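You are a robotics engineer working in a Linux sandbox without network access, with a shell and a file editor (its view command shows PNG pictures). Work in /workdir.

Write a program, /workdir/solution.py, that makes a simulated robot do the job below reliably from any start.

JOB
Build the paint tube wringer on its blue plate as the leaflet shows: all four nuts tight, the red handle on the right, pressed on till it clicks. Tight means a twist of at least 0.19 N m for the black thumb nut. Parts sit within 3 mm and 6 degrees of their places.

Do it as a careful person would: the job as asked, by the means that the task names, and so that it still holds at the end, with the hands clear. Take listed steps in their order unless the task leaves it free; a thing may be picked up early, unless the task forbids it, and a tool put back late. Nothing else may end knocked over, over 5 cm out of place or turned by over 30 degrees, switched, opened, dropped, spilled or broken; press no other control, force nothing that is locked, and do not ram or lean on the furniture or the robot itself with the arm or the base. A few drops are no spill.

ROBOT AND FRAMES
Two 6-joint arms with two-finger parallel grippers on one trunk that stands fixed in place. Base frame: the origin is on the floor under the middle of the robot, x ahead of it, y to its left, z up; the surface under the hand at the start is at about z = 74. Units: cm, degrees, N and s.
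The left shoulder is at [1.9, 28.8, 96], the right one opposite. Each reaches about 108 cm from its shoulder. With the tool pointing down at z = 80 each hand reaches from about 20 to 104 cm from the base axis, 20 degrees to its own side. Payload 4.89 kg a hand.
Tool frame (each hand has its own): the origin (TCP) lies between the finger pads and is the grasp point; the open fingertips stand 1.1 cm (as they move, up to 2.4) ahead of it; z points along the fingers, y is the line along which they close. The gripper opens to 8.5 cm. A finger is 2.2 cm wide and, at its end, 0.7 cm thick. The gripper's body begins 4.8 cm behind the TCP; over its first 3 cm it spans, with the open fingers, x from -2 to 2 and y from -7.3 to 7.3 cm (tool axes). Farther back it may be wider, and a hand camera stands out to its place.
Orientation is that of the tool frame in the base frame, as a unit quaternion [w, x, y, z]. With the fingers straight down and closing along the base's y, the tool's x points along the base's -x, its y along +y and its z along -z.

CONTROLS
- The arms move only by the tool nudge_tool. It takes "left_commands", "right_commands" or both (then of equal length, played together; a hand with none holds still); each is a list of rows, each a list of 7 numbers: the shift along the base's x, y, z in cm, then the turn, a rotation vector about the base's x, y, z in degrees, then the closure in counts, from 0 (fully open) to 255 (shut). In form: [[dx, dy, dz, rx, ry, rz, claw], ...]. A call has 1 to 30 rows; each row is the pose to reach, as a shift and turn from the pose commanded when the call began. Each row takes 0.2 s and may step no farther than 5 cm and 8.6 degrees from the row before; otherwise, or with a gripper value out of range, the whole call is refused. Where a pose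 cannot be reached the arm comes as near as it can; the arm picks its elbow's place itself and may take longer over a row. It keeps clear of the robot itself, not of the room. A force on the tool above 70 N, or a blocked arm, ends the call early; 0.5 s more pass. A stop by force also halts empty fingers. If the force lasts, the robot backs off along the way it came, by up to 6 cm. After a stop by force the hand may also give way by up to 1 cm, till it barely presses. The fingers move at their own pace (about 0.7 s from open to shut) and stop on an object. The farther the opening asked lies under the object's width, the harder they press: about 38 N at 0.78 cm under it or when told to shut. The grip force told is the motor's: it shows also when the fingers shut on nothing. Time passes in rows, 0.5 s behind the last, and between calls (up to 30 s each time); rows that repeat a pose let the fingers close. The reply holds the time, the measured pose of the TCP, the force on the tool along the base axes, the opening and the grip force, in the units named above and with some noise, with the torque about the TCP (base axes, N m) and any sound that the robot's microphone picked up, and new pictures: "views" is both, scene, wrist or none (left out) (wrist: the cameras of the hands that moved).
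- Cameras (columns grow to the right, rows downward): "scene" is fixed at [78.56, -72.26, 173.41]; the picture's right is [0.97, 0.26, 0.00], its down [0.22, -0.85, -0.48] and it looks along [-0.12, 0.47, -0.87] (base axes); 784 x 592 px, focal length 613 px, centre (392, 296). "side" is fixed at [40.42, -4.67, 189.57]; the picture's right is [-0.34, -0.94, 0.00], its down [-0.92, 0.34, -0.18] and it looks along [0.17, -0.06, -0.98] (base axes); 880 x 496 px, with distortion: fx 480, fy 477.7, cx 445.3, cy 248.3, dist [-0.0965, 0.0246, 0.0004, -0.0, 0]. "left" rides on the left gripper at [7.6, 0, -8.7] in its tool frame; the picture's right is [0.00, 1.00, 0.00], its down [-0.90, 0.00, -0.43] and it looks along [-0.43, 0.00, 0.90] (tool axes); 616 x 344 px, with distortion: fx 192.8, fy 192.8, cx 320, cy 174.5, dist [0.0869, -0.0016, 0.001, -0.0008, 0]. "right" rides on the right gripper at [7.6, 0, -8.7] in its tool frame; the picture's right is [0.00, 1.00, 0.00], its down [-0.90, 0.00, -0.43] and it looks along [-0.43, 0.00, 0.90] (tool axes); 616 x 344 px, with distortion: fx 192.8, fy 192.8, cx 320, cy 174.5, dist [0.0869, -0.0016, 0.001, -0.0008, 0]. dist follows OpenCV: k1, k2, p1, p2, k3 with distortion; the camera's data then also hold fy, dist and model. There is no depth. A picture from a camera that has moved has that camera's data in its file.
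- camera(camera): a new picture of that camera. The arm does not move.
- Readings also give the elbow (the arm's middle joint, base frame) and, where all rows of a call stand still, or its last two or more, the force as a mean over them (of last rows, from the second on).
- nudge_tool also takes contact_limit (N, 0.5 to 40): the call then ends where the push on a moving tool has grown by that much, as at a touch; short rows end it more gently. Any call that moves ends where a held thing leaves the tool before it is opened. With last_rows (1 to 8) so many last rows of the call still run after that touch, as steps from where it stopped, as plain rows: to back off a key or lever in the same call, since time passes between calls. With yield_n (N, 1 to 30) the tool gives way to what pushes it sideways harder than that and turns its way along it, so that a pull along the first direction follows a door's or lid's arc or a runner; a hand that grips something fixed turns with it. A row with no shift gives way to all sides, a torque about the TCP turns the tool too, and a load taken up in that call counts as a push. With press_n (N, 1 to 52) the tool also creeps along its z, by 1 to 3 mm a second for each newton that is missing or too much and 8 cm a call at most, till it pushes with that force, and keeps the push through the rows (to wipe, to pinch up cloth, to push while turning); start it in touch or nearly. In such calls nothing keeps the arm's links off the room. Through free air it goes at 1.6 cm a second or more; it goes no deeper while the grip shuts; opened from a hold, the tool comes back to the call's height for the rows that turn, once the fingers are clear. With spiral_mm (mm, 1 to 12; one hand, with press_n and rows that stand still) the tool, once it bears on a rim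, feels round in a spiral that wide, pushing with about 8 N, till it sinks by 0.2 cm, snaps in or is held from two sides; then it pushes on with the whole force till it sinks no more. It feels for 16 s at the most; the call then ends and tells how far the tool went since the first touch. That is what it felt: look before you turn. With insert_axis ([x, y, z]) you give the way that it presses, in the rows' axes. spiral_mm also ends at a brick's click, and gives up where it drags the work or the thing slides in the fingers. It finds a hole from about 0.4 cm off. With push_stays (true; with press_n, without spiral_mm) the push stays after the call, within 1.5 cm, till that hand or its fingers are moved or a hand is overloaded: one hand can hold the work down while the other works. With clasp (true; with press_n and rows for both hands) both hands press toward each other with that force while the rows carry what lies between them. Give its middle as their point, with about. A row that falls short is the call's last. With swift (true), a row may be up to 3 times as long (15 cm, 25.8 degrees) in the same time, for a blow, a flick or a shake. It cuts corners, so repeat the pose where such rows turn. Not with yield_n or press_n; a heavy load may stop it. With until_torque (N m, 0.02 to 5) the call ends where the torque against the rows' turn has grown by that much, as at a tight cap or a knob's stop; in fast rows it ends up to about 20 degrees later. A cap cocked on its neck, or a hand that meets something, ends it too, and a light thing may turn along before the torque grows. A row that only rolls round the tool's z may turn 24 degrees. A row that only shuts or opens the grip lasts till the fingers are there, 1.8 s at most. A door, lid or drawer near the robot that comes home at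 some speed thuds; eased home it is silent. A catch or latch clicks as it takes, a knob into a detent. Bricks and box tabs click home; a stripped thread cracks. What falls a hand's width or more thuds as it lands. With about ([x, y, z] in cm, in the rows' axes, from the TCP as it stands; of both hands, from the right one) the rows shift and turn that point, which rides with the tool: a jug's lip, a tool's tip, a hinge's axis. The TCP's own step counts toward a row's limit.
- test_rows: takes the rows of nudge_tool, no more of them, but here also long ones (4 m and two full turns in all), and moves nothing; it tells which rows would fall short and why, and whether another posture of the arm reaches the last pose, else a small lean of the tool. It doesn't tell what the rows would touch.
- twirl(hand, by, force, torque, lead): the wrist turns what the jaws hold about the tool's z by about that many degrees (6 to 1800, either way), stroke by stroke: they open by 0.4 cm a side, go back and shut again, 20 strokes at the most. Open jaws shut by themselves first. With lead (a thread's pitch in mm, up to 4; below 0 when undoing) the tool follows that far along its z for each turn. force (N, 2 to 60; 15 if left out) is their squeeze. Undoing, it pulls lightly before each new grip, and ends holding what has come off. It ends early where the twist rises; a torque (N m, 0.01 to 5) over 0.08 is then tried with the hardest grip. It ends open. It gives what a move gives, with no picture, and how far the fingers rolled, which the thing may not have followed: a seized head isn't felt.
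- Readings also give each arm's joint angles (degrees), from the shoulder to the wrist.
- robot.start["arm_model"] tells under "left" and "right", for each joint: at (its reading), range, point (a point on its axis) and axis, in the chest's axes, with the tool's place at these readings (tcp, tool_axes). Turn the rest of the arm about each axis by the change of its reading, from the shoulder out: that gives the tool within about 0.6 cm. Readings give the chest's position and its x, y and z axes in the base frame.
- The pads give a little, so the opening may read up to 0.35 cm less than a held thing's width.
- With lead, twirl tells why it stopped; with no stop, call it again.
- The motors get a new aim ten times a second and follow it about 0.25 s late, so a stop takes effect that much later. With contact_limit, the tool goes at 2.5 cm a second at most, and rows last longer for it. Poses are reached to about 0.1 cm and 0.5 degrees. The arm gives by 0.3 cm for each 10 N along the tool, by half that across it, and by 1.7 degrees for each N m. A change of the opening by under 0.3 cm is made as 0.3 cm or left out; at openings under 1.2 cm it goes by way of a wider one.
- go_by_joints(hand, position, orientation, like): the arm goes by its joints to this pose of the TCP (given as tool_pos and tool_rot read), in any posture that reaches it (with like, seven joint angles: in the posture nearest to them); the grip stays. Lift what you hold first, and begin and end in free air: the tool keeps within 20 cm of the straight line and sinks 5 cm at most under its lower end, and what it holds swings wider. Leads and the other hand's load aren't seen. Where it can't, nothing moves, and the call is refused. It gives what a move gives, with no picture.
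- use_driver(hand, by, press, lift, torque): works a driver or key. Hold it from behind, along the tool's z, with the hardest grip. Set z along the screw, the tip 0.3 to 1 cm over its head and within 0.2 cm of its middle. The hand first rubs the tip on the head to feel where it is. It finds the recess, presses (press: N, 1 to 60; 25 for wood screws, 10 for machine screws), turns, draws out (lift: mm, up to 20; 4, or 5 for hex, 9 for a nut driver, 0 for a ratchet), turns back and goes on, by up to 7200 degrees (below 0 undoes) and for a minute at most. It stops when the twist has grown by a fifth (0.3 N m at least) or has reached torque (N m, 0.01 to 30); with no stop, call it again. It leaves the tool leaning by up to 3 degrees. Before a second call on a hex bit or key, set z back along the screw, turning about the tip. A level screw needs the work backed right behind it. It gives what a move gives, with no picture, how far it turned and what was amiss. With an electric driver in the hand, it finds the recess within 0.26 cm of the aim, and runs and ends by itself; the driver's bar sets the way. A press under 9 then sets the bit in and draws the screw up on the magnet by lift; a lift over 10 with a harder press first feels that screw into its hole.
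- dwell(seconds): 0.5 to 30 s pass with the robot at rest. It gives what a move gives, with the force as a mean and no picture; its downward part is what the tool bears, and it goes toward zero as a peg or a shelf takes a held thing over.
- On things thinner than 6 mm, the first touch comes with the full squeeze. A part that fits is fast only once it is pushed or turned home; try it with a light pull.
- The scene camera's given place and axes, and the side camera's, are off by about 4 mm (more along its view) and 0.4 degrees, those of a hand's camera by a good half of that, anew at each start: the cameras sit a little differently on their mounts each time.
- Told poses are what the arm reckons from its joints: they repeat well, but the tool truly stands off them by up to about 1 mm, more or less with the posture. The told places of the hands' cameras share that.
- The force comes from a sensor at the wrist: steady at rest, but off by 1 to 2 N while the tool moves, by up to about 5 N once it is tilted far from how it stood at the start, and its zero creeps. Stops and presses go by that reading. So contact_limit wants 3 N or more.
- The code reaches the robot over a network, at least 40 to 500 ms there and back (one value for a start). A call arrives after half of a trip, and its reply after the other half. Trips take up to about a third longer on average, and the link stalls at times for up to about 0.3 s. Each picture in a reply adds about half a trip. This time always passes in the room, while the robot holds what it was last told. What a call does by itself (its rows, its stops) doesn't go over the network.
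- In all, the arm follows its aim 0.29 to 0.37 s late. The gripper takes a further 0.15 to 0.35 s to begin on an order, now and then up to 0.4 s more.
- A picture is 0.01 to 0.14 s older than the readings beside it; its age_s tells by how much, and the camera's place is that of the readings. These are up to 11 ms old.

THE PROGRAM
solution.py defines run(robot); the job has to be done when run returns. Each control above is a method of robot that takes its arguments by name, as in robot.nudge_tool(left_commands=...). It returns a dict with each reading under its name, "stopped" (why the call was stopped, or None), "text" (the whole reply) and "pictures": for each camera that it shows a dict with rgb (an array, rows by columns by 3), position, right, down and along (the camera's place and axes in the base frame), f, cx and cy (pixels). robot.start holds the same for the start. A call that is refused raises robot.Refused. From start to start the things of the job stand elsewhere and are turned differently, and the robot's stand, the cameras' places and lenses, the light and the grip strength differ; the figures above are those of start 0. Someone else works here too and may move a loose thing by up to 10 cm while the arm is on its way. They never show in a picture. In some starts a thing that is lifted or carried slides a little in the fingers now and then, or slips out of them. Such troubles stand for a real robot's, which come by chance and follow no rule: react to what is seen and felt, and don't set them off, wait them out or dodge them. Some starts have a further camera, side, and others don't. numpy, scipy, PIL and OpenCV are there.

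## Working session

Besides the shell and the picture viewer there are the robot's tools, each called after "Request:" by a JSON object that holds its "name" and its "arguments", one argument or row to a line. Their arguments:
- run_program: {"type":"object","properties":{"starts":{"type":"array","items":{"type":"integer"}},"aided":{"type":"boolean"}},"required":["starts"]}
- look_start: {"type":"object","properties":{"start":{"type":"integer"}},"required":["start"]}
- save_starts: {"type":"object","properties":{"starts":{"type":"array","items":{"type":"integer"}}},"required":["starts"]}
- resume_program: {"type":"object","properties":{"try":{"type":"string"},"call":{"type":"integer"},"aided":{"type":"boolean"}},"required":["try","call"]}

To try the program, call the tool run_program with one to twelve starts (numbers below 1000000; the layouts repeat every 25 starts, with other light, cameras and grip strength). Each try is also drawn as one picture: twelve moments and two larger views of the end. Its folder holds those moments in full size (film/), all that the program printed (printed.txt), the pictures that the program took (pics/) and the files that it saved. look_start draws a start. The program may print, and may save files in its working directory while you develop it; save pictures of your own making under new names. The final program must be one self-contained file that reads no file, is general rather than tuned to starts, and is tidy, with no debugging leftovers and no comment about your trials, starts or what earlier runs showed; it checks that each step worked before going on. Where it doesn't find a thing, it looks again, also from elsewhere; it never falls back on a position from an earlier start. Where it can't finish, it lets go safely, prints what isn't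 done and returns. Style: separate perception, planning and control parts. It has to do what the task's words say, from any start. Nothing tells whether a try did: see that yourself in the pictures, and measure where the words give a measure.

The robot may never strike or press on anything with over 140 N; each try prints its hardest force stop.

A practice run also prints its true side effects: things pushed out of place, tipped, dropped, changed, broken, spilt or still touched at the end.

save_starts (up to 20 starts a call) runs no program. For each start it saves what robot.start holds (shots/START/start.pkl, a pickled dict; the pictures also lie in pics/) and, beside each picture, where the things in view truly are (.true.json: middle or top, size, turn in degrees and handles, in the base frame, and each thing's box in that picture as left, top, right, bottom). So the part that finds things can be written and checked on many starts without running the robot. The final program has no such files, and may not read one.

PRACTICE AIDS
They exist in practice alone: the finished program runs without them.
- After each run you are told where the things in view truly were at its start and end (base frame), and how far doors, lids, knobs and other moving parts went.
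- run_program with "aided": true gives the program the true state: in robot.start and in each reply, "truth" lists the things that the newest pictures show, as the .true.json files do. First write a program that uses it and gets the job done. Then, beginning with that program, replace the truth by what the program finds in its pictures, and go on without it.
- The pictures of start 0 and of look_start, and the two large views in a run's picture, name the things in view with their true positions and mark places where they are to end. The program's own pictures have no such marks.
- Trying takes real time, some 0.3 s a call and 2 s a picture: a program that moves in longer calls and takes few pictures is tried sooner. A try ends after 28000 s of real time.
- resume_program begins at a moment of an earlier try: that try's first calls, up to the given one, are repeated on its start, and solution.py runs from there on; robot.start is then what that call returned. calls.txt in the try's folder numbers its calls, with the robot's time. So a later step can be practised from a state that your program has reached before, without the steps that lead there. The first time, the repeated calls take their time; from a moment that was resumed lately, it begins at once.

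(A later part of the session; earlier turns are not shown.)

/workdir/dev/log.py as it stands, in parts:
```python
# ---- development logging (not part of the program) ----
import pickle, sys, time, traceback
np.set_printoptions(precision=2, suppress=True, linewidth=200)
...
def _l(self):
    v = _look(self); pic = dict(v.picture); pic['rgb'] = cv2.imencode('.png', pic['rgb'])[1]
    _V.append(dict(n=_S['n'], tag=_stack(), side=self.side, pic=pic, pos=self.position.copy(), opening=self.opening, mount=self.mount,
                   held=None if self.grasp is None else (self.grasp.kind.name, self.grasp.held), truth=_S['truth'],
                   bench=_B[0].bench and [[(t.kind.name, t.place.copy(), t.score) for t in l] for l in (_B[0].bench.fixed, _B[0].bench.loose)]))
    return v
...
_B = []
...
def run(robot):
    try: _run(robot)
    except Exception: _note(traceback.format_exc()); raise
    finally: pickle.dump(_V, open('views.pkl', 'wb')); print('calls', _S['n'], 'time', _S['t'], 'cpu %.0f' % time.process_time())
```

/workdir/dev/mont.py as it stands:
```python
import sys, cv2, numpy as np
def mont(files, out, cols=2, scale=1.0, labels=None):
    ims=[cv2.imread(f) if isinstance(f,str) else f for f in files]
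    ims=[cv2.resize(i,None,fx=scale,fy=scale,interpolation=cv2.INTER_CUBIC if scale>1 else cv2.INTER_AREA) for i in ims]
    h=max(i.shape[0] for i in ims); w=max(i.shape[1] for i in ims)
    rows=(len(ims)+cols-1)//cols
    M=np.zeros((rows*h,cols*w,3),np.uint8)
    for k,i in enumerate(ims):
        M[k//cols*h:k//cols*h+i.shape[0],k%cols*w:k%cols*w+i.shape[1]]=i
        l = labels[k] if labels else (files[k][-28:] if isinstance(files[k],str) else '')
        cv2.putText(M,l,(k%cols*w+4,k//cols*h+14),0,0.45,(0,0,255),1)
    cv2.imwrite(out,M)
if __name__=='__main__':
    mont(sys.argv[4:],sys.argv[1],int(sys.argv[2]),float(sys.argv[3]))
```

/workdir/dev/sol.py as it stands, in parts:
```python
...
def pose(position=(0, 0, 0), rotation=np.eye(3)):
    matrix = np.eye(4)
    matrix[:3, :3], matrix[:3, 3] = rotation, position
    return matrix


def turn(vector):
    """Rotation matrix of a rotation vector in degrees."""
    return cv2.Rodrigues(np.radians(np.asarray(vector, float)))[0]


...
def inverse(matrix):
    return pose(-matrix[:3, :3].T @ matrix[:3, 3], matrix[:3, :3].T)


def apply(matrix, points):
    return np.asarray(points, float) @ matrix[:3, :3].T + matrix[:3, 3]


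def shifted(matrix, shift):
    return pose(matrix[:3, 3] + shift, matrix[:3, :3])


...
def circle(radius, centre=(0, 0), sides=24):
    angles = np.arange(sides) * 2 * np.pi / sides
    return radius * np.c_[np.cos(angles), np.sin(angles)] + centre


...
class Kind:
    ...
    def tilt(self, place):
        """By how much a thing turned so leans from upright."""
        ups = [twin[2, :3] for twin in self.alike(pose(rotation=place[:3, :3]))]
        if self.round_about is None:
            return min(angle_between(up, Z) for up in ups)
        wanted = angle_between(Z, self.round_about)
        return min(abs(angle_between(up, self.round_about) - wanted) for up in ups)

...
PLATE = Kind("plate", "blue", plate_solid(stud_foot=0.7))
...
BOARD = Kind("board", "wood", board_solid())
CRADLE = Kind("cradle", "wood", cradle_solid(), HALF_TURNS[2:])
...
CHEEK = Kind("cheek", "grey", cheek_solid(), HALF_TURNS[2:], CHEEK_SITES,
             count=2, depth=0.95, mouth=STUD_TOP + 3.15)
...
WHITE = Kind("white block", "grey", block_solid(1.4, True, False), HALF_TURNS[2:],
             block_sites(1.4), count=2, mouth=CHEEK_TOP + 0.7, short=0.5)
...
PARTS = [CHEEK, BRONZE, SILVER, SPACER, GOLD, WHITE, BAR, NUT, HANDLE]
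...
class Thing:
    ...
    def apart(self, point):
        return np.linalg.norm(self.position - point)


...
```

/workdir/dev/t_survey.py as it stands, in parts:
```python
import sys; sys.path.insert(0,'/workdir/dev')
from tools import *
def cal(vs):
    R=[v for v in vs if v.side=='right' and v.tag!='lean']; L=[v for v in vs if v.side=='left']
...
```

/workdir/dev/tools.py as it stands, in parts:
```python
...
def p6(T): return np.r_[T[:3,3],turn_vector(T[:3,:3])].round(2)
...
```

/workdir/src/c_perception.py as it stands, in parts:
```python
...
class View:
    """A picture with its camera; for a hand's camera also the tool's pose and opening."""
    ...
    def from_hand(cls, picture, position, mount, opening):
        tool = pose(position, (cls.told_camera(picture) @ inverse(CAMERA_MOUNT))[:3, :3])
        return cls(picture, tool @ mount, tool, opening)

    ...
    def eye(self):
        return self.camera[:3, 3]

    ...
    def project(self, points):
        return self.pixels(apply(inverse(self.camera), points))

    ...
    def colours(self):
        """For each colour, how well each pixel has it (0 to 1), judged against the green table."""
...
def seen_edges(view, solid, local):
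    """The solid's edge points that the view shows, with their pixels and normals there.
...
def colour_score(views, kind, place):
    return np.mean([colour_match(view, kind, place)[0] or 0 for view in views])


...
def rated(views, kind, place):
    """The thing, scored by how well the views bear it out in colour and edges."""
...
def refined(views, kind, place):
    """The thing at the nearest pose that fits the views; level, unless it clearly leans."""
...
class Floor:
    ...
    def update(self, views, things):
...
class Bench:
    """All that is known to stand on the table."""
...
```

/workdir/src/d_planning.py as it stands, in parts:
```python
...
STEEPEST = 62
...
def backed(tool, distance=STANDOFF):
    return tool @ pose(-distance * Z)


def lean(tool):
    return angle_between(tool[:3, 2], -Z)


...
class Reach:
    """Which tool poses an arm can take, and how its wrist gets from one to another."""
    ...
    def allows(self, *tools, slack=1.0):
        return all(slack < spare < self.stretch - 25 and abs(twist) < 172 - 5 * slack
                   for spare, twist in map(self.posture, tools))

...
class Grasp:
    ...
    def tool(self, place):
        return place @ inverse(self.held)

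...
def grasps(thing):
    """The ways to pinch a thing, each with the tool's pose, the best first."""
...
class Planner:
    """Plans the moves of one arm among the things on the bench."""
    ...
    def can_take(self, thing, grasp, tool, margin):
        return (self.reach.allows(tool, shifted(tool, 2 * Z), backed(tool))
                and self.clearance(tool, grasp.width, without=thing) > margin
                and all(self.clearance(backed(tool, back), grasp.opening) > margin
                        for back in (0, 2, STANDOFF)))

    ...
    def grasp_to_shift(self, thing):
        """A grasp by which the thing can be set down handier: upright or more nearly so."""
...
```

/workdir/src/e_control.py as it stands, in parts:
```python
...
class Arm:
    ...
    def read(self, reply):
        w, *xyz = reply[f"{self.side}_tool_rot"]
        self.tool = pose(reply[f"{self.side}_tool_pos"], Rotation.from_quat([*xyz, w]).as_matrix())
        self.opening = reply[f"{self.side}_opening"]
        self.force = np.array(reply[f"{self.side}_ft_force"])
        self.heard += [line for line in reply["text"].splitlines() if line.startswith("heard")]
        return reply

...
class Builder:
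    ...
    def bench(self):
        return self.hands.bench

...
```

```bash
cd /workdir && cut -c1-230 runs/008_start51/trace.txt | sed -n '28,112p'
```

```text
   = calibrate [[  7.82   0.07  -9.05 -20.31 -20.08  88.35], [72.5  -8.97 74.09 -0.    0.   -0.1 ]] cpu0.2
#28 57s r set_up>touch_plate>move [76.68 -8.95 89.08] yaw90 ln0 F [-0.4 -0.4 -0.1] w 8.52 
#29 59s r set_up>touch_plate>grip [76.67 -8.95 89.1 ] yaw90 ln0 F [-0.4 -0.5 -0.1] w 0.0 
#30 62s r set_up>touch_plate>move [76.69 -8.98 78.28] yaw90 ln0 F [-0.1 -0.3  0.3] w 0.0 
#31 65s r set_up>touch_plate>feel [76.7  -8.98 77.32] yaw90 ln0 F [ 0.3 -0.2  1. ] w 0.0 ['stopped in row 13 (right hand): the force on the tool changed by as much as was asked; the commanded pose now ']
#32 67s r set_up>touch_plate>move [76.67 -9.02 89.08] yaw90 ln0 F [ 0.2 -0.2 -0.1] w 0.0 
   = touch_plate np.float64(74.93662098215428) cpu0.0
   = calibrate [[  7.83   0.07  -9.07 -20.33 -20.09  88.35], [72.5  -8.97 74.13 -0.    0.   -0.11]] cpu0.2
   = calibrate [[  7.89  -0.14  -8.66 -20.08 -20.18  87.96], [72.47 -8.97 74.13 -0.    0.   -0.07]] cpu0.1
   = take_stock 
      plate [72.5  -8.97 74.13 -0.    0.   -0.11] tilt0 sc0.66 ev562 
      board [ 65.87 -38.65  74.15  -0.     0.    -9.45] tilt0 sc0.71 ev244 
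      cradle [ 81.95 -32.26  74.13   0.     0.   154.77] tilt0 sc1.00 ev0 
      red bar [ 67.15 -30.77  76.27   0.     0.   170.58] tilt0 sc0.89 ev353 TRUE-[ 0.05 -0.03 -0.17] tilt 0
      red bar [ 66.38 -35.51  76.24  -0.     0.   170.41] tilt0 sc0.88 ev371 TRUE-[ 0.02 -0.09 -0.14] tilt 0
      red handle [ 81.77 -48.49  75.87  -0.    -0.   -11.08] tilt0 sc0.86 ev429 
      thumb nut [ 47.34 -25.07  74.79  -0.    -0.    11.96] tilt0 sc0.86 ev92 TRUE-[-0.04 -0.03 -0.19] tilt 0
      thumb nut [ 54.64 -37.89  74.78   0.     0.    -0.12] tilt0 sc0.79 ev81 TRUE-[ 0.06 -0.11 -0.18] tilt 0
      thumb nut [ 61.67 -45.6   75.53   0.    -0.    17.6 ] tilt0 sc0.79 ev107 TRUE-[ 0.03 -0.   -0.13] tilt 0
      thumb nut [ 68.17 -41.56  75.6    0.     0.    17.62] tilt0 sc0.78 ev123 TRUE-[ 0.03 -0.14 -0.2 ] tilt 0
      black spacer [52.44 -9.59 75.37  0.   -0.   -2.51] tilt0 sc0.76 ev265 TRUE-[ 0.06 -0.01 -0.17] tilt 0
      bronze block [ 60.62 -11.64  74.9    0.    -0.    80.28] tilt0 sc0.76 ev355 TRUE-[-0.02 -0.06 -0.2 ] tilt 0
      white block [ 70.58   5.52  74.85  -0.     0.   140.77] tilt0 sc0.75 ev226 TRUE-[ 0.02 -0.02 -0.15] tilt 0
      silver roller [ 79.39 -31.06  76.83   0.     0.   154.77] tilt0 sc0.74 ev214 TRUE-[-0.09 -0.04 -0.13] tilt 90
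      black spacer [83.17 -1.41 75.43 -0.    0.   56.37] tilt0 sc0.69 ev275 TRUE-[ 0.03 -0.09 -0.23] tilt 0
      white block [ 67.81  25.29  74.82  -0.    -0.   118.84] tilt0 sc0.67 ev202 TRUE-[-0.01 -0.19 -0.12] tilt 0
      gold roller [ 84.51 -33.46  76.81  -0.     0.   -25.4 ] tilt0 sc0.65 ev179 TRUE-[-0.41 -0.84 -0.11] tilt 90
      cheek [76.   12.36 77.17 -0.   -0.   46.67] tilt0 sc0.64 ev266 TRUE-[-0.1  -0.16 -0.07] tilt 0
      cheek [ 89.2   30.31  77.27  -0.    -0.   109.67] tilt0 sc0.61 ev188 TRUE-[ 0.2  -0.11 -0.17] tilt 0
      bronze block [75.7  21.54 74.91  0.   -0.   -8.46] tilt0 sc0.61 ev241 TRUE-[-0.1  -0.14 -0.21] tilt 0 cpu31.5
#33 100s r fetch>find>inspect>look_from>go>move [76.02 12.39 85.2 ] yaw158 ln0 F [-0.2 -0.4  0.9] w 0.0 
#34 102s r fetch>find>inspect>look_from>grip [76.03 12.38 85.17] yaw158 ln0 F [-0.3 -0.5  1. ] w 8.52 
#35 103s r fetch>find>inspect>look_from>look [76.03 12.38 85.17] yaw158 ln0 F [-0.1 -0.4  1.2] w 8.52 
#36 108s r fetch>find>inspect>look_from>go>move [75.98 12.36 85.18] yaw38 ln0 F [ 0.  -0.4  0.3] w 8.52 
#37 110s r fetch>find>inspect>look_from>look [75.98 12.35 85.18] yaw38 ln0 F [ 0.  -0.5  0.4] w 8.52 
   = locate cheek [75.88 12.24 77.33  0.    0.   46.41] tilt0 sc0.75 ev253 TRUE-[ 0.02 -0.04 -0.23] tilt 0 cpu4.6
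   = grasp_for_seat [Grasp([  0.     0.     2.04 127.28 127.28   0.  ] w7.6 o8.5 seat1), [  75.88   12.24   79.37  -66.83 -167.13    0.  ]] cpu0.1
#38 118s r fetch>pick_up>go>move [75.9  12.29 83.33] yaw-44 ln0 F [ 0.5 -0.2  0.6] w 8.52 
#39 120s r fetch>pick_up>look [75.91 12.3  83.34] yaw-44 ln0 F [ 0.4 -0.1  0.8] w 8.52 
   = seen_again cheek [75.93 12.25 77.33 -0.    0.   46.51] tilt0 sc0.56 ev0 TRUE-[-0.03 -0.05 -0.23] tilt 0 cpu0.0
#40 121s r fetch>pick_up>settle>move [75.9  12.16 82.58] yaw-44 ln0 F [-0.1 -0.2  0.8] w 8.52 
#41 122s r fetch>pick_up>settle>move [75.95 12.25 82.59] yaw-44 ln0 F [-0.4  0.1  0.9] w 8.52 
#42 125s r fetch>pick_up>feel [75.94 12.29 79.37] yaw-44 ln0 F [-0.1 -0.2  0.8] w 8.52 
#43 128s r fetch>pick_up>grip [75.94 12.29 79.41] yaw-44 ln0 F [ 0.3 -0.6  0.6] w 7.6 
#44 129s r fetch>pick_up>look [75.94 12.29 79.4 ] yaw-44 ln0 F [-0.3 -0.5  2. ] w 7.6 
   = in_fingers cheek d[-0.05  0.01  0.07] r[-0.11  0.07  0.03] hits0.64 TRUE-[ 0.01 -0.04 -0.19] tilt 0 cpu0.0
#45 131s r fetch>pick_up>move [75.91 12.28 81.35] yaw-44 ln0 F [-0.1 -0.1 -1.4] w 7.6 
   = seat_pose [  73.51   -3.69   80.13  127.11 -127.35    0.12] cpu0.0
#46 133s r seat>lower_into>line_up>go>move [75.72 10.57 90.17] yaw-30 ln0 F [-0.2  0.1  0.3] w 4.2 ['stopped in row 6 (right hand): the held thing left the tool; the commanded pose is now the measured one']
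   ! TROUBLE the cheek has slipped out of the fingers
#47 134s r recover>withdraw>move [75.72 10.55 91.67] yaw-30 ln0 F [-0.1 -0.3 -0.1] w 0.0 
#48 140s r fetch>find>look_around>look_from>go>park>go>move [ 49.97 -55.02 107.96] yaw-0 ln0 F [0.  0.1 0.1] w 0.0 
#49 146s l fetch>find>look_around>look_from>go>move [75.81 10.58 89.14] yaw-134 ln0 F [-0.6 -1.9  0.6] w 8.52 
#50 147s l fetch>find>look_around>look_from>look [75.82 10.58 89.15] yaw-134 ln0 F [-0.5 -1.8  0.6] w 8.52 
#51 152s l fetch>find>look_around>look_from>go>move [75.65 10.48 89.17] yaw-24 ln0 F [-0.5 -1.3 -0.1] w 8.52 
#52 153s l fetch>find>look_around>look_from>look [75.65 10.48 89.17] yaw-24 ln0 F [-0.4 -1.4 -0.1] w 8.52 
#53 157s l fetch>find>look_around>look_from>go>move [75.76 10.6  89.05] yaw86 ln0 F [-0.9 -0.6  0.7] w 8.52 
#54 158s l fetch>find>look_around>look_from>look [75.76 10.6  89.06] yaw86 ln0 F [-0.7 -0.7  0.8] w 8.52 
   = search 
      cheek [ 89.2   30.31  77.27  -0.    -0.   109.67] tilt0 sc0.61 ev188 TRUE-[ 0.2  -0.11 -0.17] tilt 0
      cheek [  78.49   12.16   74.69  -41.74  100.87 -100.87] tilt90 sc0.67 ev238 TRUE-[ 0.01 -0.26  0.11] tilt 90 cpu8.9
#55 172s l fetch>find>inspect>look_from>go>park>go>move [ 44.94  47.99 112.05] yaw0 ln0 F [-0.8 -0.9  0. ] w 8.52 
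#56 178s r fetch>find>inspect>look_from>go>move [78.44 12.19 82.72] yaw-83 ln0 F [-0.3  0.1  0.7] w 0.0 
#57 180s r fetch>find>inspect>look_from>grip [78.45 12.18 82.74] yaw-83 ln0 F [ 0.  -0.1  0.7] w 8.48 
#58 182s r fetch>find>inspect>look_from>look [78.45 12.18 82.74] yaw-83 ln0 F [-0.2  0.   0.4] w 8.48 
#59 186s r fetch>find>inspect>look_from>go>move [78.53 12.22 82.74] yaw36 ln0 F [-0.1 -0.2  0.5] w 8.48 
#60 188s r fetch>find>inspect>look_from>look [78.53 12.22 82.74] yaw36 ln0 F [ 0.1 -0.3  0.4] w 8.48 
   = locate cheek [  78.46   12.     75.03  -41.51  101.06 -101.06] tilt90 sc0.81 ev296 TRUE-[ 0.04 -0.1  -0.23] tilt 90 cpu5.0
   = grasp_for_seat None cpu0.0
   = grasp_to_shift None cpu0.1
   = grasp_to_shift None cpu0.1
   ! TROUBLE the cheek lies where the fingers cannot take it
#61 195s r recover>withdraw>move [78.54 12.21 84.23] yaw36 ln0 F [-0.2 -0.2  0. ] w 8.48 
#62 199s r fetch>find>inspect>look_from>go>move [78.39 11.95 82.96] yaw-83 ln0 F [0.  0.  0.7] w 8.48 
#63 200s r fetch>find>inspect>look_from>look [78.39 11.95 82.96] yaw-83 ln0 F [ 0.  -0.2  0.6] w 8.48 
#64 205s r fetch>find>inspect>look_from>go>move [78.52 11.99 83.03] yaw36 ln0 F [ 0.1 -0.3  0.6] w 8.48 
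#65 206s r fetch>find>inspect>look_from>look [78.52 11.99 83.03] yaw36 ln0 F [ 0.  -0.6  0.6] w 8.48 
   = locate cheek [78.46 11.99 74.97 85.01 34.89 34.89] tilt90 sc0.83 ev328 TRUE-[ 0.04 -0.09 -0.17] tilt 90 cpu4.9
   = grasp_for_seat None cpu0.0
   = grasp_to_shift None cpu0.1
   = grasp_to_shift None cpu0.1
   ! TROUBLE the cheek lies where the fingers cannot take it
#66 214s r recover>withdraw>move [78.53 12.02 84.56] yaw36 ln0 F [-0.1 -0.1  0.1] w 8.48 
#67 218s r fetch>find>inspect>look_from>go>move [78.45 11.95 82.95] yaw-83 ln0 F [-0.2 -0.8  0.7] w 8.48 
#68 220s r fetch>find>inspect>look_from>look [78.45 11.95 82.94] yaw-83 ln0 F [-0.1 -0.7  0.7] w 8.48 
```

```bash
cd /workdir && grep "^   [=!]" runs/008_start0/trace.txt | grep -v "seat_pose\|grasp_for\|set_down_pose\|grasp_to" | cut -c1-150 | sed -e 's/cpu0\.[0-9]//' | head -130
```

```text
   = calibrate [[  7.54  -0.16  -8.34 -19.92 -20.33  88.39], [ 72.51 -14.05  74.     0.     0.    -0.03]] 
   = touch_plate np.float64(74.8066066774982) 
   = calibrate [[  7.54  -0.16  -8.34 -19.93 -20.34  88.39], [ 72.51 -14.05  74.01   0.     0.    -0.03]] 
   = calibrate [[  7.68  -0.09  -8.55 -20.01 -20.01  88.16], [ 72.52 -14.04  74.01   0.     0.    -0.04]] 
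   = take_stock 
   = locate cheek [ 85.05 -13.37  77.17   0.     0.    99.79] tilt0 sc0.70 ev231 TRUE-[-0.05  0.07 -0.07] tilt 0 cpu4.7
   = seen_again cheek [ 85.04 -13.36  77.17  -0.     0.    99.74] tilt0 sc0.64 ev0 TRUE-[-0.04  0.06 -0.07] tilt 0 
   = in_fingers cheek d[-0.02 -0.    0.06] r[-0.03  0.09  0.11] hits0.66 TRUE-[-0.05 -0.02 -0.03] tilt 0 
   = in_fingers cheek d[-0.03  0.    0.01] r[ 0.02 -0.29  0.03] hits0.81 TRUE-[ 0.05 -0.06 -0.02] tilt 0 
   = lower_into load-seat [ 0.04 -0.    0.02] 
   = confirm cheek [73.51 -8.75 77.96  0.    0.   -0.03] tilt0 sc0.71 ev107 TRUE-[-0.01 -0.05 -0.06] tilt 0 
   = locate cheek [85.24 -1.18 77.14  0.    0.   -5.18] tilt0 sc0.65 ev250 TRUE-[-0.04 -0.02 -0.04] tilt 0 cpu8.9
   = seen_again cheek [85.22 -1.11 77.14  0.    0.   -5.4 ] tilt0 sc0.75 ev0 TRUE-[-0.02 -0.09 -0.04] tilt 0 
   = in_fingers cheek d[ 0.01 -0.01  0.02] r[0.21 0.   0.07] hits0.67 TRUE-[ 0.01 -0.07 -0.03] tilt 0 
   = in_fingers cheek d[-0.02 -0.    0.01] r[ 0.12 -0.07  0.09] hits0.75 TRUE-[ 0.02 -0.04  0.04] tilt 0 
   = lower_into load-seat [0.03 0.05 0.  ] 
   = confirm cheek [ 73.51 -19.35  77.96   0.     0.    -0.03] tilt0 sc0.64 ev77 TRUE-[-0.01 -0.05 -0.06] tilt 0 
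   = locate bronze block [ 72.49   2.74  74.8   -0.     0.   -81.99] tilt0 sc0.78 ev278 TRUE-[ 0.01  0.06 -0.1 ] tilt 0 cpu4.0
   = seen_again bronze block [ 72.46   2.78  74.8   -0.     0.   -82.09] tilt0 sc0.88 ev0 TRUE-[ 0.04  0.02 -0.1 ] tilt 0 
   = in_fingers bronze block d[-0.05 -0.    0.07] r[ 0.01 -0.66 -0.03] hits0.89 TRUE-[-0.03 -0.02  0.07] tilt 0 
   = in_fingers bronze block d[-0.02  0.01  0.04] r[-0.03 -0.83  0.11] hits0.83 TRUE-[-0.09  0.02  0.07] tilt 0 
   = lower_into load-seat [0.08 0.01 0.04] 
   = confirm bronze block [73.51 -8.75 76.36  0.    0.   -0.03] tilt0 sc0.00 ev0 TRUE-[-0.01  0.05 -0.06] tilt 0 
   = locate bronze block [ 56.12  -9.06  74.83   0.     0.   -42.56] tilt0 sc0.78 ev260 TRUE-[-0.02  0.06 -0.13] tilt 0 cpu4.0
   = seen_again bronze block [ 56.12  -9.03  74.83   0.     0.   -42.37] tilt0 sc0.90 ev0 TRUE-[-0.02  0.03 -0.13] tilt 0 
   = in_fingers bronze block d[-0.09 -0.    0.07] r[ 0.02 -1.04  0.02] hits0.92 TRUE-[-0.08  0.11  0.04] tilt 0 
   = in_fingers bronze block d[-0.04 -0.01  0.06] r[-0.02  0.27  0.05] hits0.77 TRUE-[-0.11  0.05  0.11] tilt 0 
   = lower_into load-seat [ 0.06 -0.    0.06] 
   = confirm bronze block [ 73.51 -19.35  76.36   0.     0.    -0.03] tilt0 sc0.00 ev0 TRUE-[ 0.09  0.05 -0.06] tilt 0 
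   = locate silver roller [ 80.18 -31.88  76.64  -0.    -0.   161.19] tilt0 sc0.73 ev125 TRUE-[-0.08  0.08  0.06] tilt 90 cpu3.1
   = seen_again silver roller [ 80.13 -31.82  76.64  -0.    -0.   160.57] tilt0 sc0.57 ev0 TRUE-[-0.03  0.02  0.06] tilt 90 
   = in_fingers silver roller d[ 0.02  0.   -0.2 ] r[ 0.02  1.37 -0.05] hits0.63 TRUE-[-0.01  0.07 -0.14] tilt 90 
   = in_fingers silver roller d[ 0.01 -0.01 -0.02] r[ 0.   -0.16 -0.07] hits0.69 TRUE-[-0.   -0.03 -0.16] tilt 90 
   = lower_into load-seat [-0.01  0.    0.39] 
   = confirm silver roller [ 73.51 -14.05  77.11   0.     0.    -0.03] tilt0 sc0.67 ev48 TRUE-[-0.01 -0.05 -0.01] tilt 90 
   = locate black spacer [ 76.65   9.88  75.31  -0.     0.   130.97] tilt0 sc0.83 ev307 TRUE-[-0.05  0.02 -0.11] tilt 0 cpu4.5
   = seen_again black spacer [ 76.64   9.84  75.31  -0.     0.   130.66] tilt0 sc0.84 ev0 TRUE-[-0.04  0.06 -0.11] tilt 0 
   = in_fingers black spacer d[-0.06 -0.01  0.07] r[-0.03 -1.44  0.08] hits0.79 TRUE-[-0.06  0.1   0.06] tilt 0 
   = in_fingers black spacer d[-0.01 -0.    0.01] r[ 0.01 -0.02  0.03] hits0.77 TRUE-[-0.13  0.02  0.08] tilt 1 
   = lower_into load-seat [0.01 0.01 0.08] 
   = confirm black spacer [73.51 -8.75 78.36  0.    0.   -0.03] tilt0 sc0.00 ev0 TRUE-[-0.01  0.05 -0.06] tilt 0 
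   = locate black spacer [ 87.63  16.19  75.39 160.14 -82.19   0.  ] tilt0 sc0.77 ev253 TRUE-[-0.03  0.01 -0.19] tilt 0 cpu4.3
   = seen_again black spacer [ 87.64  16.22  75.39 160.3  -81.89   0.  ] tilt0 sc0.86 ev0 TRUE-[-0.04 -0.02 -0.19] tilt 0 
   = in_fingers black spacer d[-0.11 -0.01  0.18] r[ 0.04  0.41 -0.07] hits0.84 TRUE-[ 0.1  -0.12  0.1 ] tilt 0 
   = in_fingers black spacer d[-0.04 -0.    0.04] r[ 0.03  0.07 -0.04] hits0.88 TRUE-[ 0.06 -0.12  0.11] tilt 0 
   = locate black spacer [ 73.07   2.88  75.28 155.69 -90.34   0.  ] tilt0 sc0.82 ev279 TRUE-[ 0.03  0.02 -0.08] tilt 0 cpu4.3
   = seen_again black spacer [ 73.11   2.86  75.28 156.   -89.8    0.  ] tilt0 sc0.83 ev0 TRUE-[-0.01  0.04 -0.08] tilt 0 
   = in_fingers black spacer d[ 0.01 -0.01  0.04] r[ 0.09 -0.81 -0.04] hits0.76 TRUE-[0.01 0.04 0.06] tilt 0 
   = in_fingers black spacer d[-0.02 -0.    0.02] r[0.06 0.01 0.02] hits0.71 TRUE-[-0.03  0.04  0.04] tilt 1 
   = lower_into load-seat [0.06 0.01 0.02] 
   = confirm black spacer [ 73.51 -19.35  78.36   0.     0.    -0.03] tilt0 sc0.00 ev0 TRUE-[-0.01  0.05 -0.06] tilt 0 
   = locate gold roller [ 85.45 -33.73  76.8   15.41  89.04 -15.41] tilt0 sc0.68 ev111 TRUE-[-0.35 -0.77 -0.1 ] tilt 90 cpu11.7
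   = seen_again gold roller [ 85.44 -33.72  76.8   15.31  89.05 -15.31] tilt0 sc0.58 ev0 TRUE-[-0.34 -0.78 -0.1 ] tilt 90 
   = in_fingers gold roller d[-0.03  0.02  0.13] r[-0.01 -0.79 -0.04] hits0.51 TRUE-[-0.22 -0.82  0.03] tilt 90 
   = in_fingers gold roller d[-0.   -0.02  0.03] r[-0.    0.03 -0.04] hits0.59 TRUE-[-0.03 -0.82 -0.02] tilt 90 
   = lower_into load-seat [-0.02 -0.07  0.08] 
   = confirm gold roller [ 73.51 -14.05  79.61   0.     0.    -0.03] tilt0 sc0.60 ev23 TRUE-[-0.01 -0.85 -0.01] tilt 90 
   = locate white block [50.89  4.65 74.75  0.   -0.   47.27] tilt0 sc0.81 ev218 TRUE-[ 0.01  0.05 -0.05] tilt 0 cpu3.9
   = seen_again white block [50.92  4.64 74.75  0.   -0.   47.21] tilt0 sc0.79 ev0 TRUE-[-0.02  0.06 -0.05] tilt 0 
   = in_fingers white block d[-0.11  0.01  0.11] r[-0.01 -1.4  -0.01] hits0.78 TRUE-[-0.04 -0.06  0.06] tilt 0 
   = in_fingers white block d[ 0.   -0.01  0.01] r[0.03 1.63 0.06] hits0.87 TRUE-[-0.11  0.05  0.09] tilt 1 
   = lower_into load-seat [-0.    0.01  0.5 ] 
   = confirm white block [73.51 -8.75 80.31  0.    0.   -0.03] tilt0 sc0.85 ev46 TRUE-[-0.01  0.05 -0.01] tilt 0 
   = locate white block [  76.44   18.24   74.86    0.      0.   -114.64] tilt0 sc0.84 ev223 TRUE-[-0.04 -0.04 -0.16] tilt 0 cpu3.9
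   = seen_again white block [  76.46   18.24   74.86    0.      0.   -114.53] tilt0 sc0.87 ev0 TRUE-[-0.06 -0.04 -0.16] tilt 0 
   = in_fingers white block d[-0.14  0.    0.25] r[ 0.04 -0.4  -0.12] hits0.82 TRUE-[-0.08 -0.2   0.06] tilt 0 
   = in_fingers white block d[-0.03 -0.01  0.05] r[-0.02 -0.23  0.1 ] hits0.61 TRUE-[-0.1  -0.14  0.17] tilt 0 
   = locate white block [73.01  2.92 74.73  0.   -0.   59.95] tilt0 sc0.82 ev220 TRUE-[-0.01  0.08 -0.03] tilt 0 cpu4.0
   = seen_again white block [73.03  2.95 74.73  0.   -0.   59.92] tilt0 sc0.85 ev0 TRUE-[-0.03  0.05 -0.03] tilt 0 
   = in_fingers white block d[-0.07  0.01  0.08] r[0.   0.28 0.03] hits0.70 TRUE-[-0.09 -0.09  0.04] tilt 0 
   = in_fingers white block d[ 0.   -0.01 -0.01] r[-0.03  1.65  0.08] hits0.90 TRUE-[-0.04  0.03  0.01] tilt 0 
   = lower_into load-seat [0.   0.   0.48] 
   = confirm white block [ 73.51 -19.35  80.31   0.     0.    -0.03] tilt0 sc0.78 ev37 TRUE-[-0.01  0.05 -0.01] tilt 0 
   = locate red bar [  67.69  -32.01   76.16    0.     -2.41 -178.03] tilt2 sc0.91 ev259 TRUE-[ 0.01  0.01 -0.06] tilt 0 cpu3.3
   = seen_again red bar [  67.68  -32.     76.15    0.     -2.41 -178.03] tilt2 sc0.87 ev0 TRUE-[ 0.02  0.   -0.05] tilt 0 
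   = in_fingers red bar d[-0.08 -0.01  0.1 ] r[ 0.05  2.79 -0.05] hits0.95 TRUE-[0.02 0.09 0.04] tilt 0 
   = in_fingers red bar d[-0.01 -0.01  0.02] r[ 0.04 -0.79 -0.06] hits0.96 TRUE-[0.03 0.12 0.04] tilt 1 
   = lower_into load-seat [-0.01  0.    0.04] 
   = confirm red bar [73.51 -8.75 81.61  0.    0.   -0.03] tilt0 sc0.85 ev79 TRUE-[-0.01  0.05 -0.01] tilt 0 
   = locate red bar [  67.84  -36.8    76.16    0.      0.   -178.09] tilt0 sc0.93 ev242 TRUE-[ 0.06  0.   -0.06] tilt 0 cpu3.3
   = seen_again red bar [  67.84  -36.83   76.16    0.      0.   -178.14] tilt0 sc0.86 ev0 TRUE-[ 0.06  0.03 -0.06] tilt 0 
   = in_fingers red bar d[-0.07 -0.01  0.08] r[ 0.16 -2.94 -0.23] hits0.90 TRUE-[-0.04  0.1   0.01] tilt 0 
   = in_fingers red bar d[-0.07  0.    0.08] r[ 0.14  4.28 -0.15] hits0.92 TRUE-[0.01 0.17 0.14] tilt 1 
   = lower_into load-seat [-0.02  0.03  0.08] 
   = confirm red bar [ 73.51 -19.35  81.61   0.     0.    -0.03] tilt0 sc0.84 ev75 TRUE-[-0.01  0.05 -0.01] tilt 0 
   = locate thumb nut [ 53.79 -23.75  74.68   0.     0.    11.12] tilt0 sc0.84 ev81 TRUE-[ 0.01  0.05 -0.08] tilt 0 cpu2.2
   = seen_again thumb nut [ 53.79 -23.76  74.68   0.     0.    11.14] tilt0 sc0.79 ev0 TRUE-[ 0.01  0.06 -0.08] tilt 0 
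   = in_fingers thumb nut d[ 0.01 -0.01  0.  ] r[-0.01  2.13  0.  ] hits0.83 TRUE-[ 0.02 -0.    0.03] tilt 0 
   = in_fingers thumb nut d[ 0.02 -0.   -0.02] r[-0.01  0.76  0.  ] hits0.84 TRUE-[ 0.    0.05 -0.02] tilt 0 
   = lower_into load-seat [0.02 0.03 0.6 ] 
   = confirm thumb nut [76.11 -8.75 82.76  0.    0.   -0.03] tilt0 sc0.74 ev27 TRUE-[-0.01  0.05 -0.06] tilt 0 
   = locate thumb nut [ 56.12 -37.73  74.74  -0.    -0.   -10.96] tilt0 sc0.84 ev85 TRUE-[-0.02  0.03 -0.14] tilt 0 cpu2.2
   = seen_again thumb nut [ 56.1  -37.74  74.74  -0.    -0.   -10.94] tilt0 sc0.77 ev0 TRUE-[ 0.    0.04 -0.14] tilt 0 
   = in_fingers thumb nut d[-0.   -0.01 -0.  ] r[-0.    3.06  0.  ] hits0.86 TRUE-[ 0.01  0.05 -0.04] tilt 0 
   = in_fingers thumb nut d[ 0.   -0.01  0.  ] r[-0.    0.27  0.  ] hits0.83 TRUE-[ 0.05  0.07 -0.13] tilt 0 
   = lower_into load-seat [-0.01  0.    0.66] 
   = confirm thumb nut [ 76.11 -19.35  82.76   0.     0.    -0.03] tilt0 sc0.70 ev22 TRUE-[-0.01  0.05 -0.06] tilt 0 
   = locate thumb nut [ 73.84 -46.43  75.13  -2.53  47.41  -2.46] tilt47 sc0.75 ev78 TRUE-[ 0.06  0.03 -0.03] tilt 46 cpu2.1
   = seen_again thumb nut [ 73.91 -46.43  75.13  -2.48  47.41  -2.59] tilt47 sc0.85 ev0 TRUE-[-0.01  0.03 -0.03] tilt 46 
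   = in_fingers thumb nut d[ 0.01 -0.    0.  ] r[ 0.    0.81 -0.  ] hits0.80 TRUE-[-0.02  0.02 -0.06] tilt 46 
   = in_fingers thumb nut d[-0.03 -0.    0.05] r[ 0.01  0.13 -0.  ] hits0.86 TRUE-[ 0.02 -0.01 -0.1 ] tilt 2 
   = locate thumb nut [ 59.1  -21.04  74.71  -0.    -0.     6.07] tilt0 sc0.86 ev87 TRUE-[-0.    0.04 -0.11] tilt 0 cpu2.3
   = seen_again thumb nut [ 59.13 -21.02  74.71  -0.    -0.     6.1 ] tilt0 sc0.75 ev0 TRUE-[-0.03  0.02 -0.11] tilt 0 
   = in_fingers thumb nut d[ 0.02 -0.    0.02] r[ 0.    0.93 -0.  ] hits0.75 TRUE-[-0.04  0.07  0.02] tilt 0 
   = in_fingers thumb nut d[ 0.01 -0.   -0.02] r[-0.    1.67  0.  ] hits0.81 TRUE-[-0.01  0.02 -0.08] tilt 0 
   = lower_into load-seat [-0.08  0.01  0.62] 
   = confirm thumb nut [70.91 -8.75 82.76  0.    0.   -0.03] tilt0 sc0.60 ev20 TRUE-[-0.01  0.05 -0.06] tilt 0 
   = locate thumb nut [ 57.19 -52.93  74.7   -0.    -0.     9.87] tilt0 sc0.84 ev84 TRUE-[ 0.01  0.03 -0.1 ] tilt 0 cpu2.1
   = seen_again thumb nut [ 57.17 -52.91  74.7   -0.     0.     9.85] tilt0 sc0.78 ev0 TRUE-[ 0.03  0.01 -0.1 ] tilt 0 
   = in_fingers thumb nut d[-0.01 -0.01 -0.03] r[-0.01  2.5   0.  ] hits0.85 TRUE-[ 0.01 -0.01 -0.02] tilt 0 
   = in_fingers thumb nut d[-0.01 -0.01  0.01] r[-0.    0.47  0.  ] hits0.77 TRUE-[-0.05  0.07 -0.02] tilt 0 
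   = lower_into load-seat [-0.03  0.03  0.64] 
   = confirm thumb nut [ 70.91 -19.35  82.76   0.     0.    -0.03] tilt0 sc0.58 ev20 TRUE-[-0.01  0.05 -0.06] tilt 0 
   = locate red handle [  90.54  -50.95   75.81   46.49 -173.89   -0.  ] tilt0 sc0.79 ev210  cpu2.9
   = seen_again red handle [  90.53  -50.97   75.81   46.7  -173.84   -0.  ] tilt0 sc0.68 ev0  
   = in_fingers red handle d[0.05 0.   0.02] r[-0.14  1.96  0.38] hits0.69  
   = in_fingers red handle d[-0.08  0.01  0.13] r[-0.08 -1.26  0.23] hits0.68  
   = confirm red handle [ 73.51 -23.05  79.61   0.     0.    -0.03] tilt0 sc0.71 ev54  
```

```bash
cd /workdir && cat > dev/replay.py <<'E'
import sys; sys.path.insert(0,'/workdir/dev')
from tools import *
K={k.name:k for k in PARTS+[BOARD,PLATE,CRADLE]}
START=pickle.load(open('/workdir/shots/0/start.pkl','rb'))
def load(run):
    f=glob.glob(f'/workdir/runs/{run}*/views.pkl')[0] if '/' not in run else run
    out=[]
    for d in pickle.load(open(f,'rb')):
        pic=dict(d['pic']); pic['rgb']=cv2.imdecode(pic['rgb'],1)
        v=View.from_hand(pic,d['pos'],d['mount'],d['opening']); v.__dict__.update({k:d[k] for k in d if k not in('pic','opening')}); out.append(v)
    final={v.side:v.mount for v in out}
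    for v in out: v.camera=v.tool@final[v.side]
    return out
def bench_at(vs,n):
    v=[v for v in vs if v.n<=n][-1]
    a,b=[[Thing(K[k],p,sc) for k,p,sc in l] for l in v.bench[:2]]
    B=Bench(a[0]); B.fixed,B.loose=a,b
    if len(v.bench)>2:
        B.floor.cells,B.floor.large,h=v.bench[2]; B.floor.heights=h.astype(float)
    else:
        first=[u for u in vs if u.bench][0]
        B.floor.update([u for u in vs if 'survey' in u.tag and not u.bench],[Thing(K[k],p) for l in first.bench[:2] for k,p,_ in l])
        B.floor.update([u for u in vs if u.n<=n][-2:],B.things)
    return B
def planners(B): return {k:Planner(B,Reach(START,k)) for k in ('right','left')}
def floor_im(B,k=3):
    F=B.floor; pal=np.array([(120,200,120),(60,120,190),(0,0,255),(200,200,200),(60,60,60)],np.uint8)
    a=pal[F.cells]; b=cv2.applyColorMap(np.clip(F.heights*20,0,255).astype(np.uint8),cv2.COLORMAP_JET)
    ims=[cv2.resize(x,None,fx=k,fy=k,interpolation=cv2.INTER_NEAREST) for x in (a,b)]
    for im in ims:
        for t in B.things:
            c=((np.vstack(t.pieces)[:,:2]-F.CORNER)/F.CELL+.5)*k
            cv2.polylines(im,[cv2.convexHull(c[:,::-1].astype(np.int32))],True,(255,255,255) if im is ims[1] else (0,0,0))
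    return [x[::-1,::-1].copy() for x in ims]
E
python - <<'E'
p='/workdir/dev/log.py'; s=open(p).read()
s=s.replace("(_B[0].bench.fixed, _B[0].bench.loose)]))","(_B[0].bench.fixed, _B[0].bench.loose)] + [(_B[0].bench.floor.cells, _B[0].bench.floor.large, _B[0].bench.floor.heights.astype(np.float16))]))")
s=s.replace("finally: pickle.dump(_V, open('views.pkl', 'wb'))","finally: pickle.dump(_V, gzip.open('views.pkl', 'wb', 1))").replace("import pickle,","import gzip, pickle,")
open(p,'w').write(s)
p='/workdir/dev/replay.py'; s=open(p).read()
s=s.replace("pickle.load(open(f,'rb')):\n        pic","pickle.load(gzip.open(f) if open(f,'rb').read(2)==b'\\x1f\\x8b' else open(f,'rb')):\n        pic").replace("from tools import *","from tools import *\nimport gzip")
open(p,'w').write(s)
E
cat > /tmp/d1.py <<'E'
import sys; sys.path.insert(0,'/workdir/dev')
from replay import *
ims=[]
for run,n,kind,p in (('008_start51',65,CHEEK,(78,12,75)),('008_start53',384,WHITE,(99,11,75))):
    vs=load(run); B=bench_at(vs,n); x=min((t for t in B.loose if t.kind is kind),key=lambda t:t.apart(p))
    print(p6(x.place),[p6(r if r.shape==(4,4) else pose(rotation=r))[3:] for r in kind.rests],[kind.tilt(r) for r in kind.rests])
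    ims+=floor_im(B,2)
    for side,P in planners(B).items():
        G=grasps(x); print(side,len(G),sum(P.reach.allows(t,shifted(t,2*Z),backed(t)) for _,g,t in G),sum(lean(g.tool(np.eye(4)))<STEEPEST for _,g,t in G),sum(P.can_take(x,g,t,.22) for _,g,t in G), sum(P.can_take(x,g,t,.22) and lean(g.tool(np.eye(4)))<STEEPEST for _,g,t in G), P.grasp_to_shift(x) is not None)
cv2.imwrite('/tmp/o.png',np.vstack([np.hstack(ims[:2]),np.hstack(ims[2:])]))
E
python /tmp/d1.py; grep -n "white" runs/008_start53/trace.txt | cut -c1-200 | tail -12; grep -B12 -A3 "no longer" runs/008_start53/trace.txt | cut -c1-200
```

```text
[  78.46   12.     75.03  -41.51  101.06 -101.06] [array([0., 0., 0.]), array([90.,  0.,  0.]), array([-90.,  -0.,  -0.]), array([  0., 180.,   0.])] [np.float64(0.00011459665254114654), np.float64(90.0), np.float64(90.0), np.float64(179.99988540334746)]
right 936 504 288 300 0 False
left 936 648 288 420 0 False
[ 99.46  11.51  74.47  21.06  -3.41 -20.05] [array([0., 0., 0.]), array([90.,  0.,  0.]), array([-90.,  -0.,  -0.]), array([ 0., 90.,  0.]), array([ -0., -90.,  -0.]), array([  0., 180.,   0.])] [np.float64(0.00011459665254114654), np.float64(90.0), np.float64(90.0), np.float64(90.0), np.float64(90.0), np.float64(179.99988540334746)]
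right 1752 0 1608 0 0 False
left 1752 324 1608 0 0 False
498:   ! TROUBLE the white block lies where the fingers cannot take it
504:   = locate white block [ 99.41  11.63  74.08  14.81   1.02 -19.29] tilt15 sc0.68 ev105 TRUE-[-0.11 -0.03  0.62] tilt 0 cpu3.7
508:   ! TROUBLE the white block lies where the fingers cannot take it
514:   = locate white block [ 99.43  11.62  74.07  14.02  -1.69 -19.3 ] tilt14 sc0.69 ev104 TRUE-[-0.13 -0.02  0.63] tilt 0 cpu3.7
518:   ! TROUBLE the white block lies where the fingers cannot take it
524:   = locate white block [ 99.6   11.55  74.16 -24.01 -17.75 154.38] tilt21 sc0.68 ev101 TRUE-[-0.3   0.05  0.54] tilt 0 cpu3.7
528:   ! TROUBLE the white block lies where the fingers cannot take it
534:   = locate white block [ 99.46  11.51  74.47  21.06  -3.41 -20.05] tilt21 sc0.70 ev109 TRUE-[-0.16  0.09  0.23] tilt 0 cpu3.8
538:   ! TROUBLE the white block lies where the fingers cannot take it
544:   = locate white block [ 99.56  11.52  74.24  15.29 -16.16 -21.97] tilt22 sc0.69 ev105 TRUE-[-0.26  0.08  0.46] tilt 0 cpu3.8
548:   ! TROUBLE the white block lies where the fingers cannot take it
550:   ! TROUBLE the white block could not be fitted
#115 289s r fetch>find>inspect>look_from>go>move [ 92.43 -12.96  82.59] yaw168 ln15 F [0.4 0.2 0. ] w 8.4 
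#116 290s r fetch>find>inspect>look_from>look [ 92.43 -12.96  82.61] yaw168 ln15 F [0.  0.3 0.3] w 8.45 
#117 295s r fetch>find>inspect>look_from>go>move [ 92.45 -13.03  82.53] yaw48 ln15 F [ 0.  -0.2 -0.2] w 8.4 
#118 296s r fetch>find>inspect>look_from>look [ 92.45 -13.02  82.55] yaw48 ln15 F [-0.1 -0.2 -0.1] w 8.45 
   = locate bronze block [  94.77  -12.23   74.81    0.     -0.   -171.27] tilt0 sc0.77 ev274 TRUE-[ 0.03  0.03 -0.11] tilt 0 cpu3.8
   = grasp_for_seat None cpu0.1
   = set_down_pose [ 76.54  -3.    77.37   0.   170.    -0.  ] cpu0.0
   = grasp_to_shift [Grasp([ -0.     0.     2.67 179.32   0.   -15.69] w2.4 o3.6 seat0), [ 94.32 -12.3   77.44 -12.93 169.53   1.13]] cpu0.2
#119 302s r fetch>pick_up>grip [ 92.45 -13.02  82.55] yaw48 ln15 F [-0.2 -0.1  0.1] w 3.65 
#120 304s r fetch>pick_up>go>move [ 93.59 -12.39  81.34] yaw9 ln10 F [-0.1 -0.4  0.2] w 3.65 
#121 305s r fetch>pick_up>look [ 93.6  -12.4   81.34] yaw9 ln10 F [ 0.  -0.3  0. ] w 3.65 
   = seen_again bronze block [  94.78  -12.26   74.81    0.     -0.   -171.34] tilt0 sc0.03 ev0 TRUE-[-3.38 -4.34 -0.11] tilt 0 cpu0.0
   ! TROUBLE the bronze block is no longer where it was
#122 307s r recover>withdraw>move [ 93.34 -12.41  82.84] yaw9 ln10 F [-0.1  0.1  0.2] w 3.65 
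#123 312s r fetch>find>inspect>look_from>go>move [ 92.82 -12.89  82.51] yaw-132 ln15 F [0.2 0.  0.2] w 3.65 
#124 313s r fetch>find>inspect>look_from>grip [ 92.83 -12.89  82.54] yaw-132 ln15 F [ 0.3 -0.2 -0.1] w 8.53 
```

View /tmp/o.png

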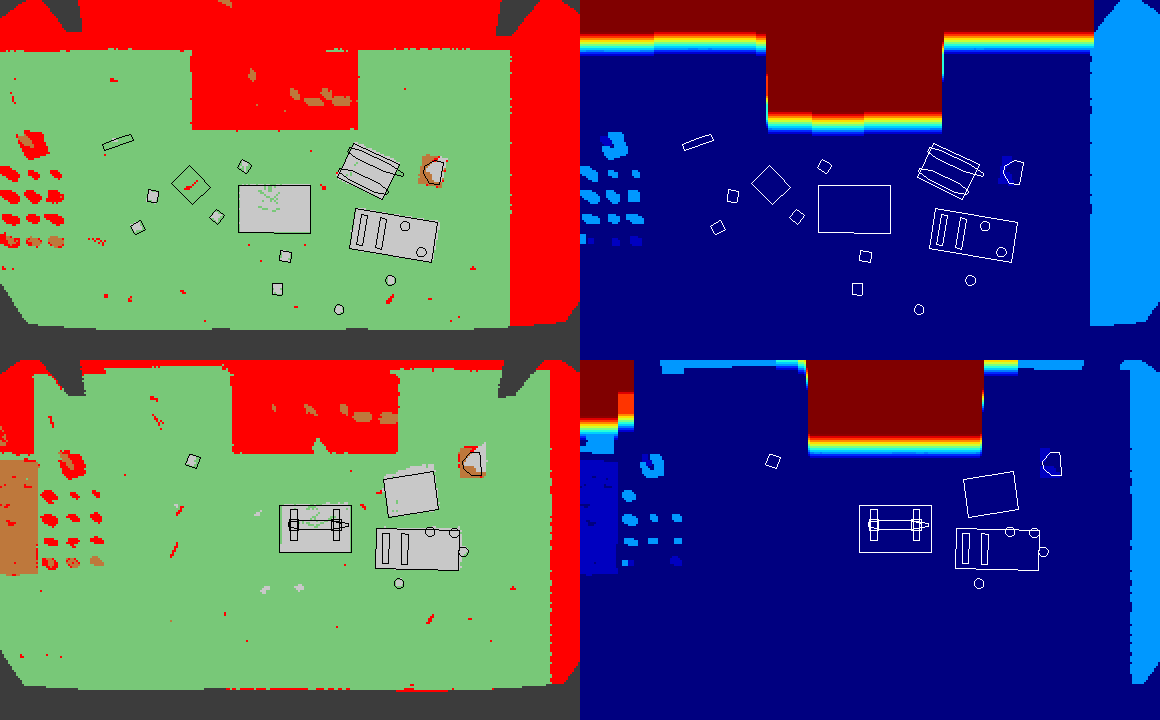

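```bash
cd /workdir && sed -n '499,504p' runs/008_start53/trace.txt | cut -c1-170; cat > /tmp/d2.py <<'E'
import sys; sys.path.insert(0,'/workdir/dev')
from replay import *
vs=load('008_start53'); V=vs[-2:]; B=bench_at(vs,384); x=min((t for t in B.loose if t.kind is WHITE),key=lambda t:t.apart((99,11,75)))
T=pose((99.3,11.6,74.75),turn(-21*Z))
r=refined(V,WHITE,T); print(p6(r.place),r.score,r.evidence); r2=rated(V,WHITE,T); print(r2.score,r2.evidence, colour_score(V,WHITE,T), colour_score(V,WHITE,x.place))
def dr(v,items,size=300,pad=14):
    a=np.vstack([v.project(apply(T,S.corners)) for S,T in items[:1]]); c=a.mean(0); h=max(np.ptp(a,axis=0))/2+pad
    crop=np.r_[np.maximum(c-h,0),c+h].astype(int); k=size/(2*h)
    im=cv2.resize(bgr(v)[crop[1]:crop[3],crop[0]:crop[2]],None,fx=k,fy=k,interpolation=cv2.INTER_CUBIC)
    for S,T in items[1:]:
        for p in seen_edges(v,S,inverse(v.camera)@T)[1]: cv2.circle(im,tuple(np.round(((p-crop[:2]+.5)*k-.5)*16).astype(int)),12,(255,0,255),-1,cv2.LINE_AA,4)
    g=cv2.resize((255*v.colours['grey'][crop[1]:crop[3],crop[0]:crop[2]]).astype(np.uint8),(size,size))
    return cv2.resize(im,(size,size)),cv2.cvtColor(g,cv2.COLOR_GRAY2BGR)
S=WHITE.solid
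cv2.imwrite('/tmp/o.png',np.vstack([np.hstack([*dr(v,[(S,T)]),dr(v,[(S,T),(S,r.place)])[0],dr(v,[(S,T),(S,x.place)])[0]]) for v in V]))
E
python /tmp/d2.py
```

```text
#358 813s l recover>withdraw>move [97.25 12.33 83.25] yaw-18 ln15 F [ 1.6 -1.5  0.8] w 8.48 
#359 817s l fetch>find>inspect>look_from>go>move [97.48 12.3  81.95] yaw102 ln15 F [ 0.7 -1.5  0.7] w 8.48 
#360 818s l fetch>find>inspect>look_from>look [97.47 12.29 81.96] yaw102 ln15 F [ 0.7 -1.4  0.8] w 8.48 
#361 823s l fetch>find>inspect>look_from>go>move [97.39 12.2  81.89] yaw-18 ln15 F [ 0.8 -1.   0.6] w 8.48 
#362 824s l fetch>find>inspect>look_from>look [97.39 12.21 81.9 ] yaw-18 ln15 F [ 0.8 -1.2  1. ] w 8.48 
   = locate white block [ 99.41  11.63  74.08  14.81   1.02 -19.29] tilt15 sc0.68 ev105 TRUE-[-0.11 -0.03  0.62] tilt 0 cpu3.7
[ 99.39  11.62  74.09  15.1   -0.02 -19.44] 0.703488488625988 111.16959117162983
0.4691230019125521 -4.025285412907689 0.6495254114794815 0.789573748504514
```

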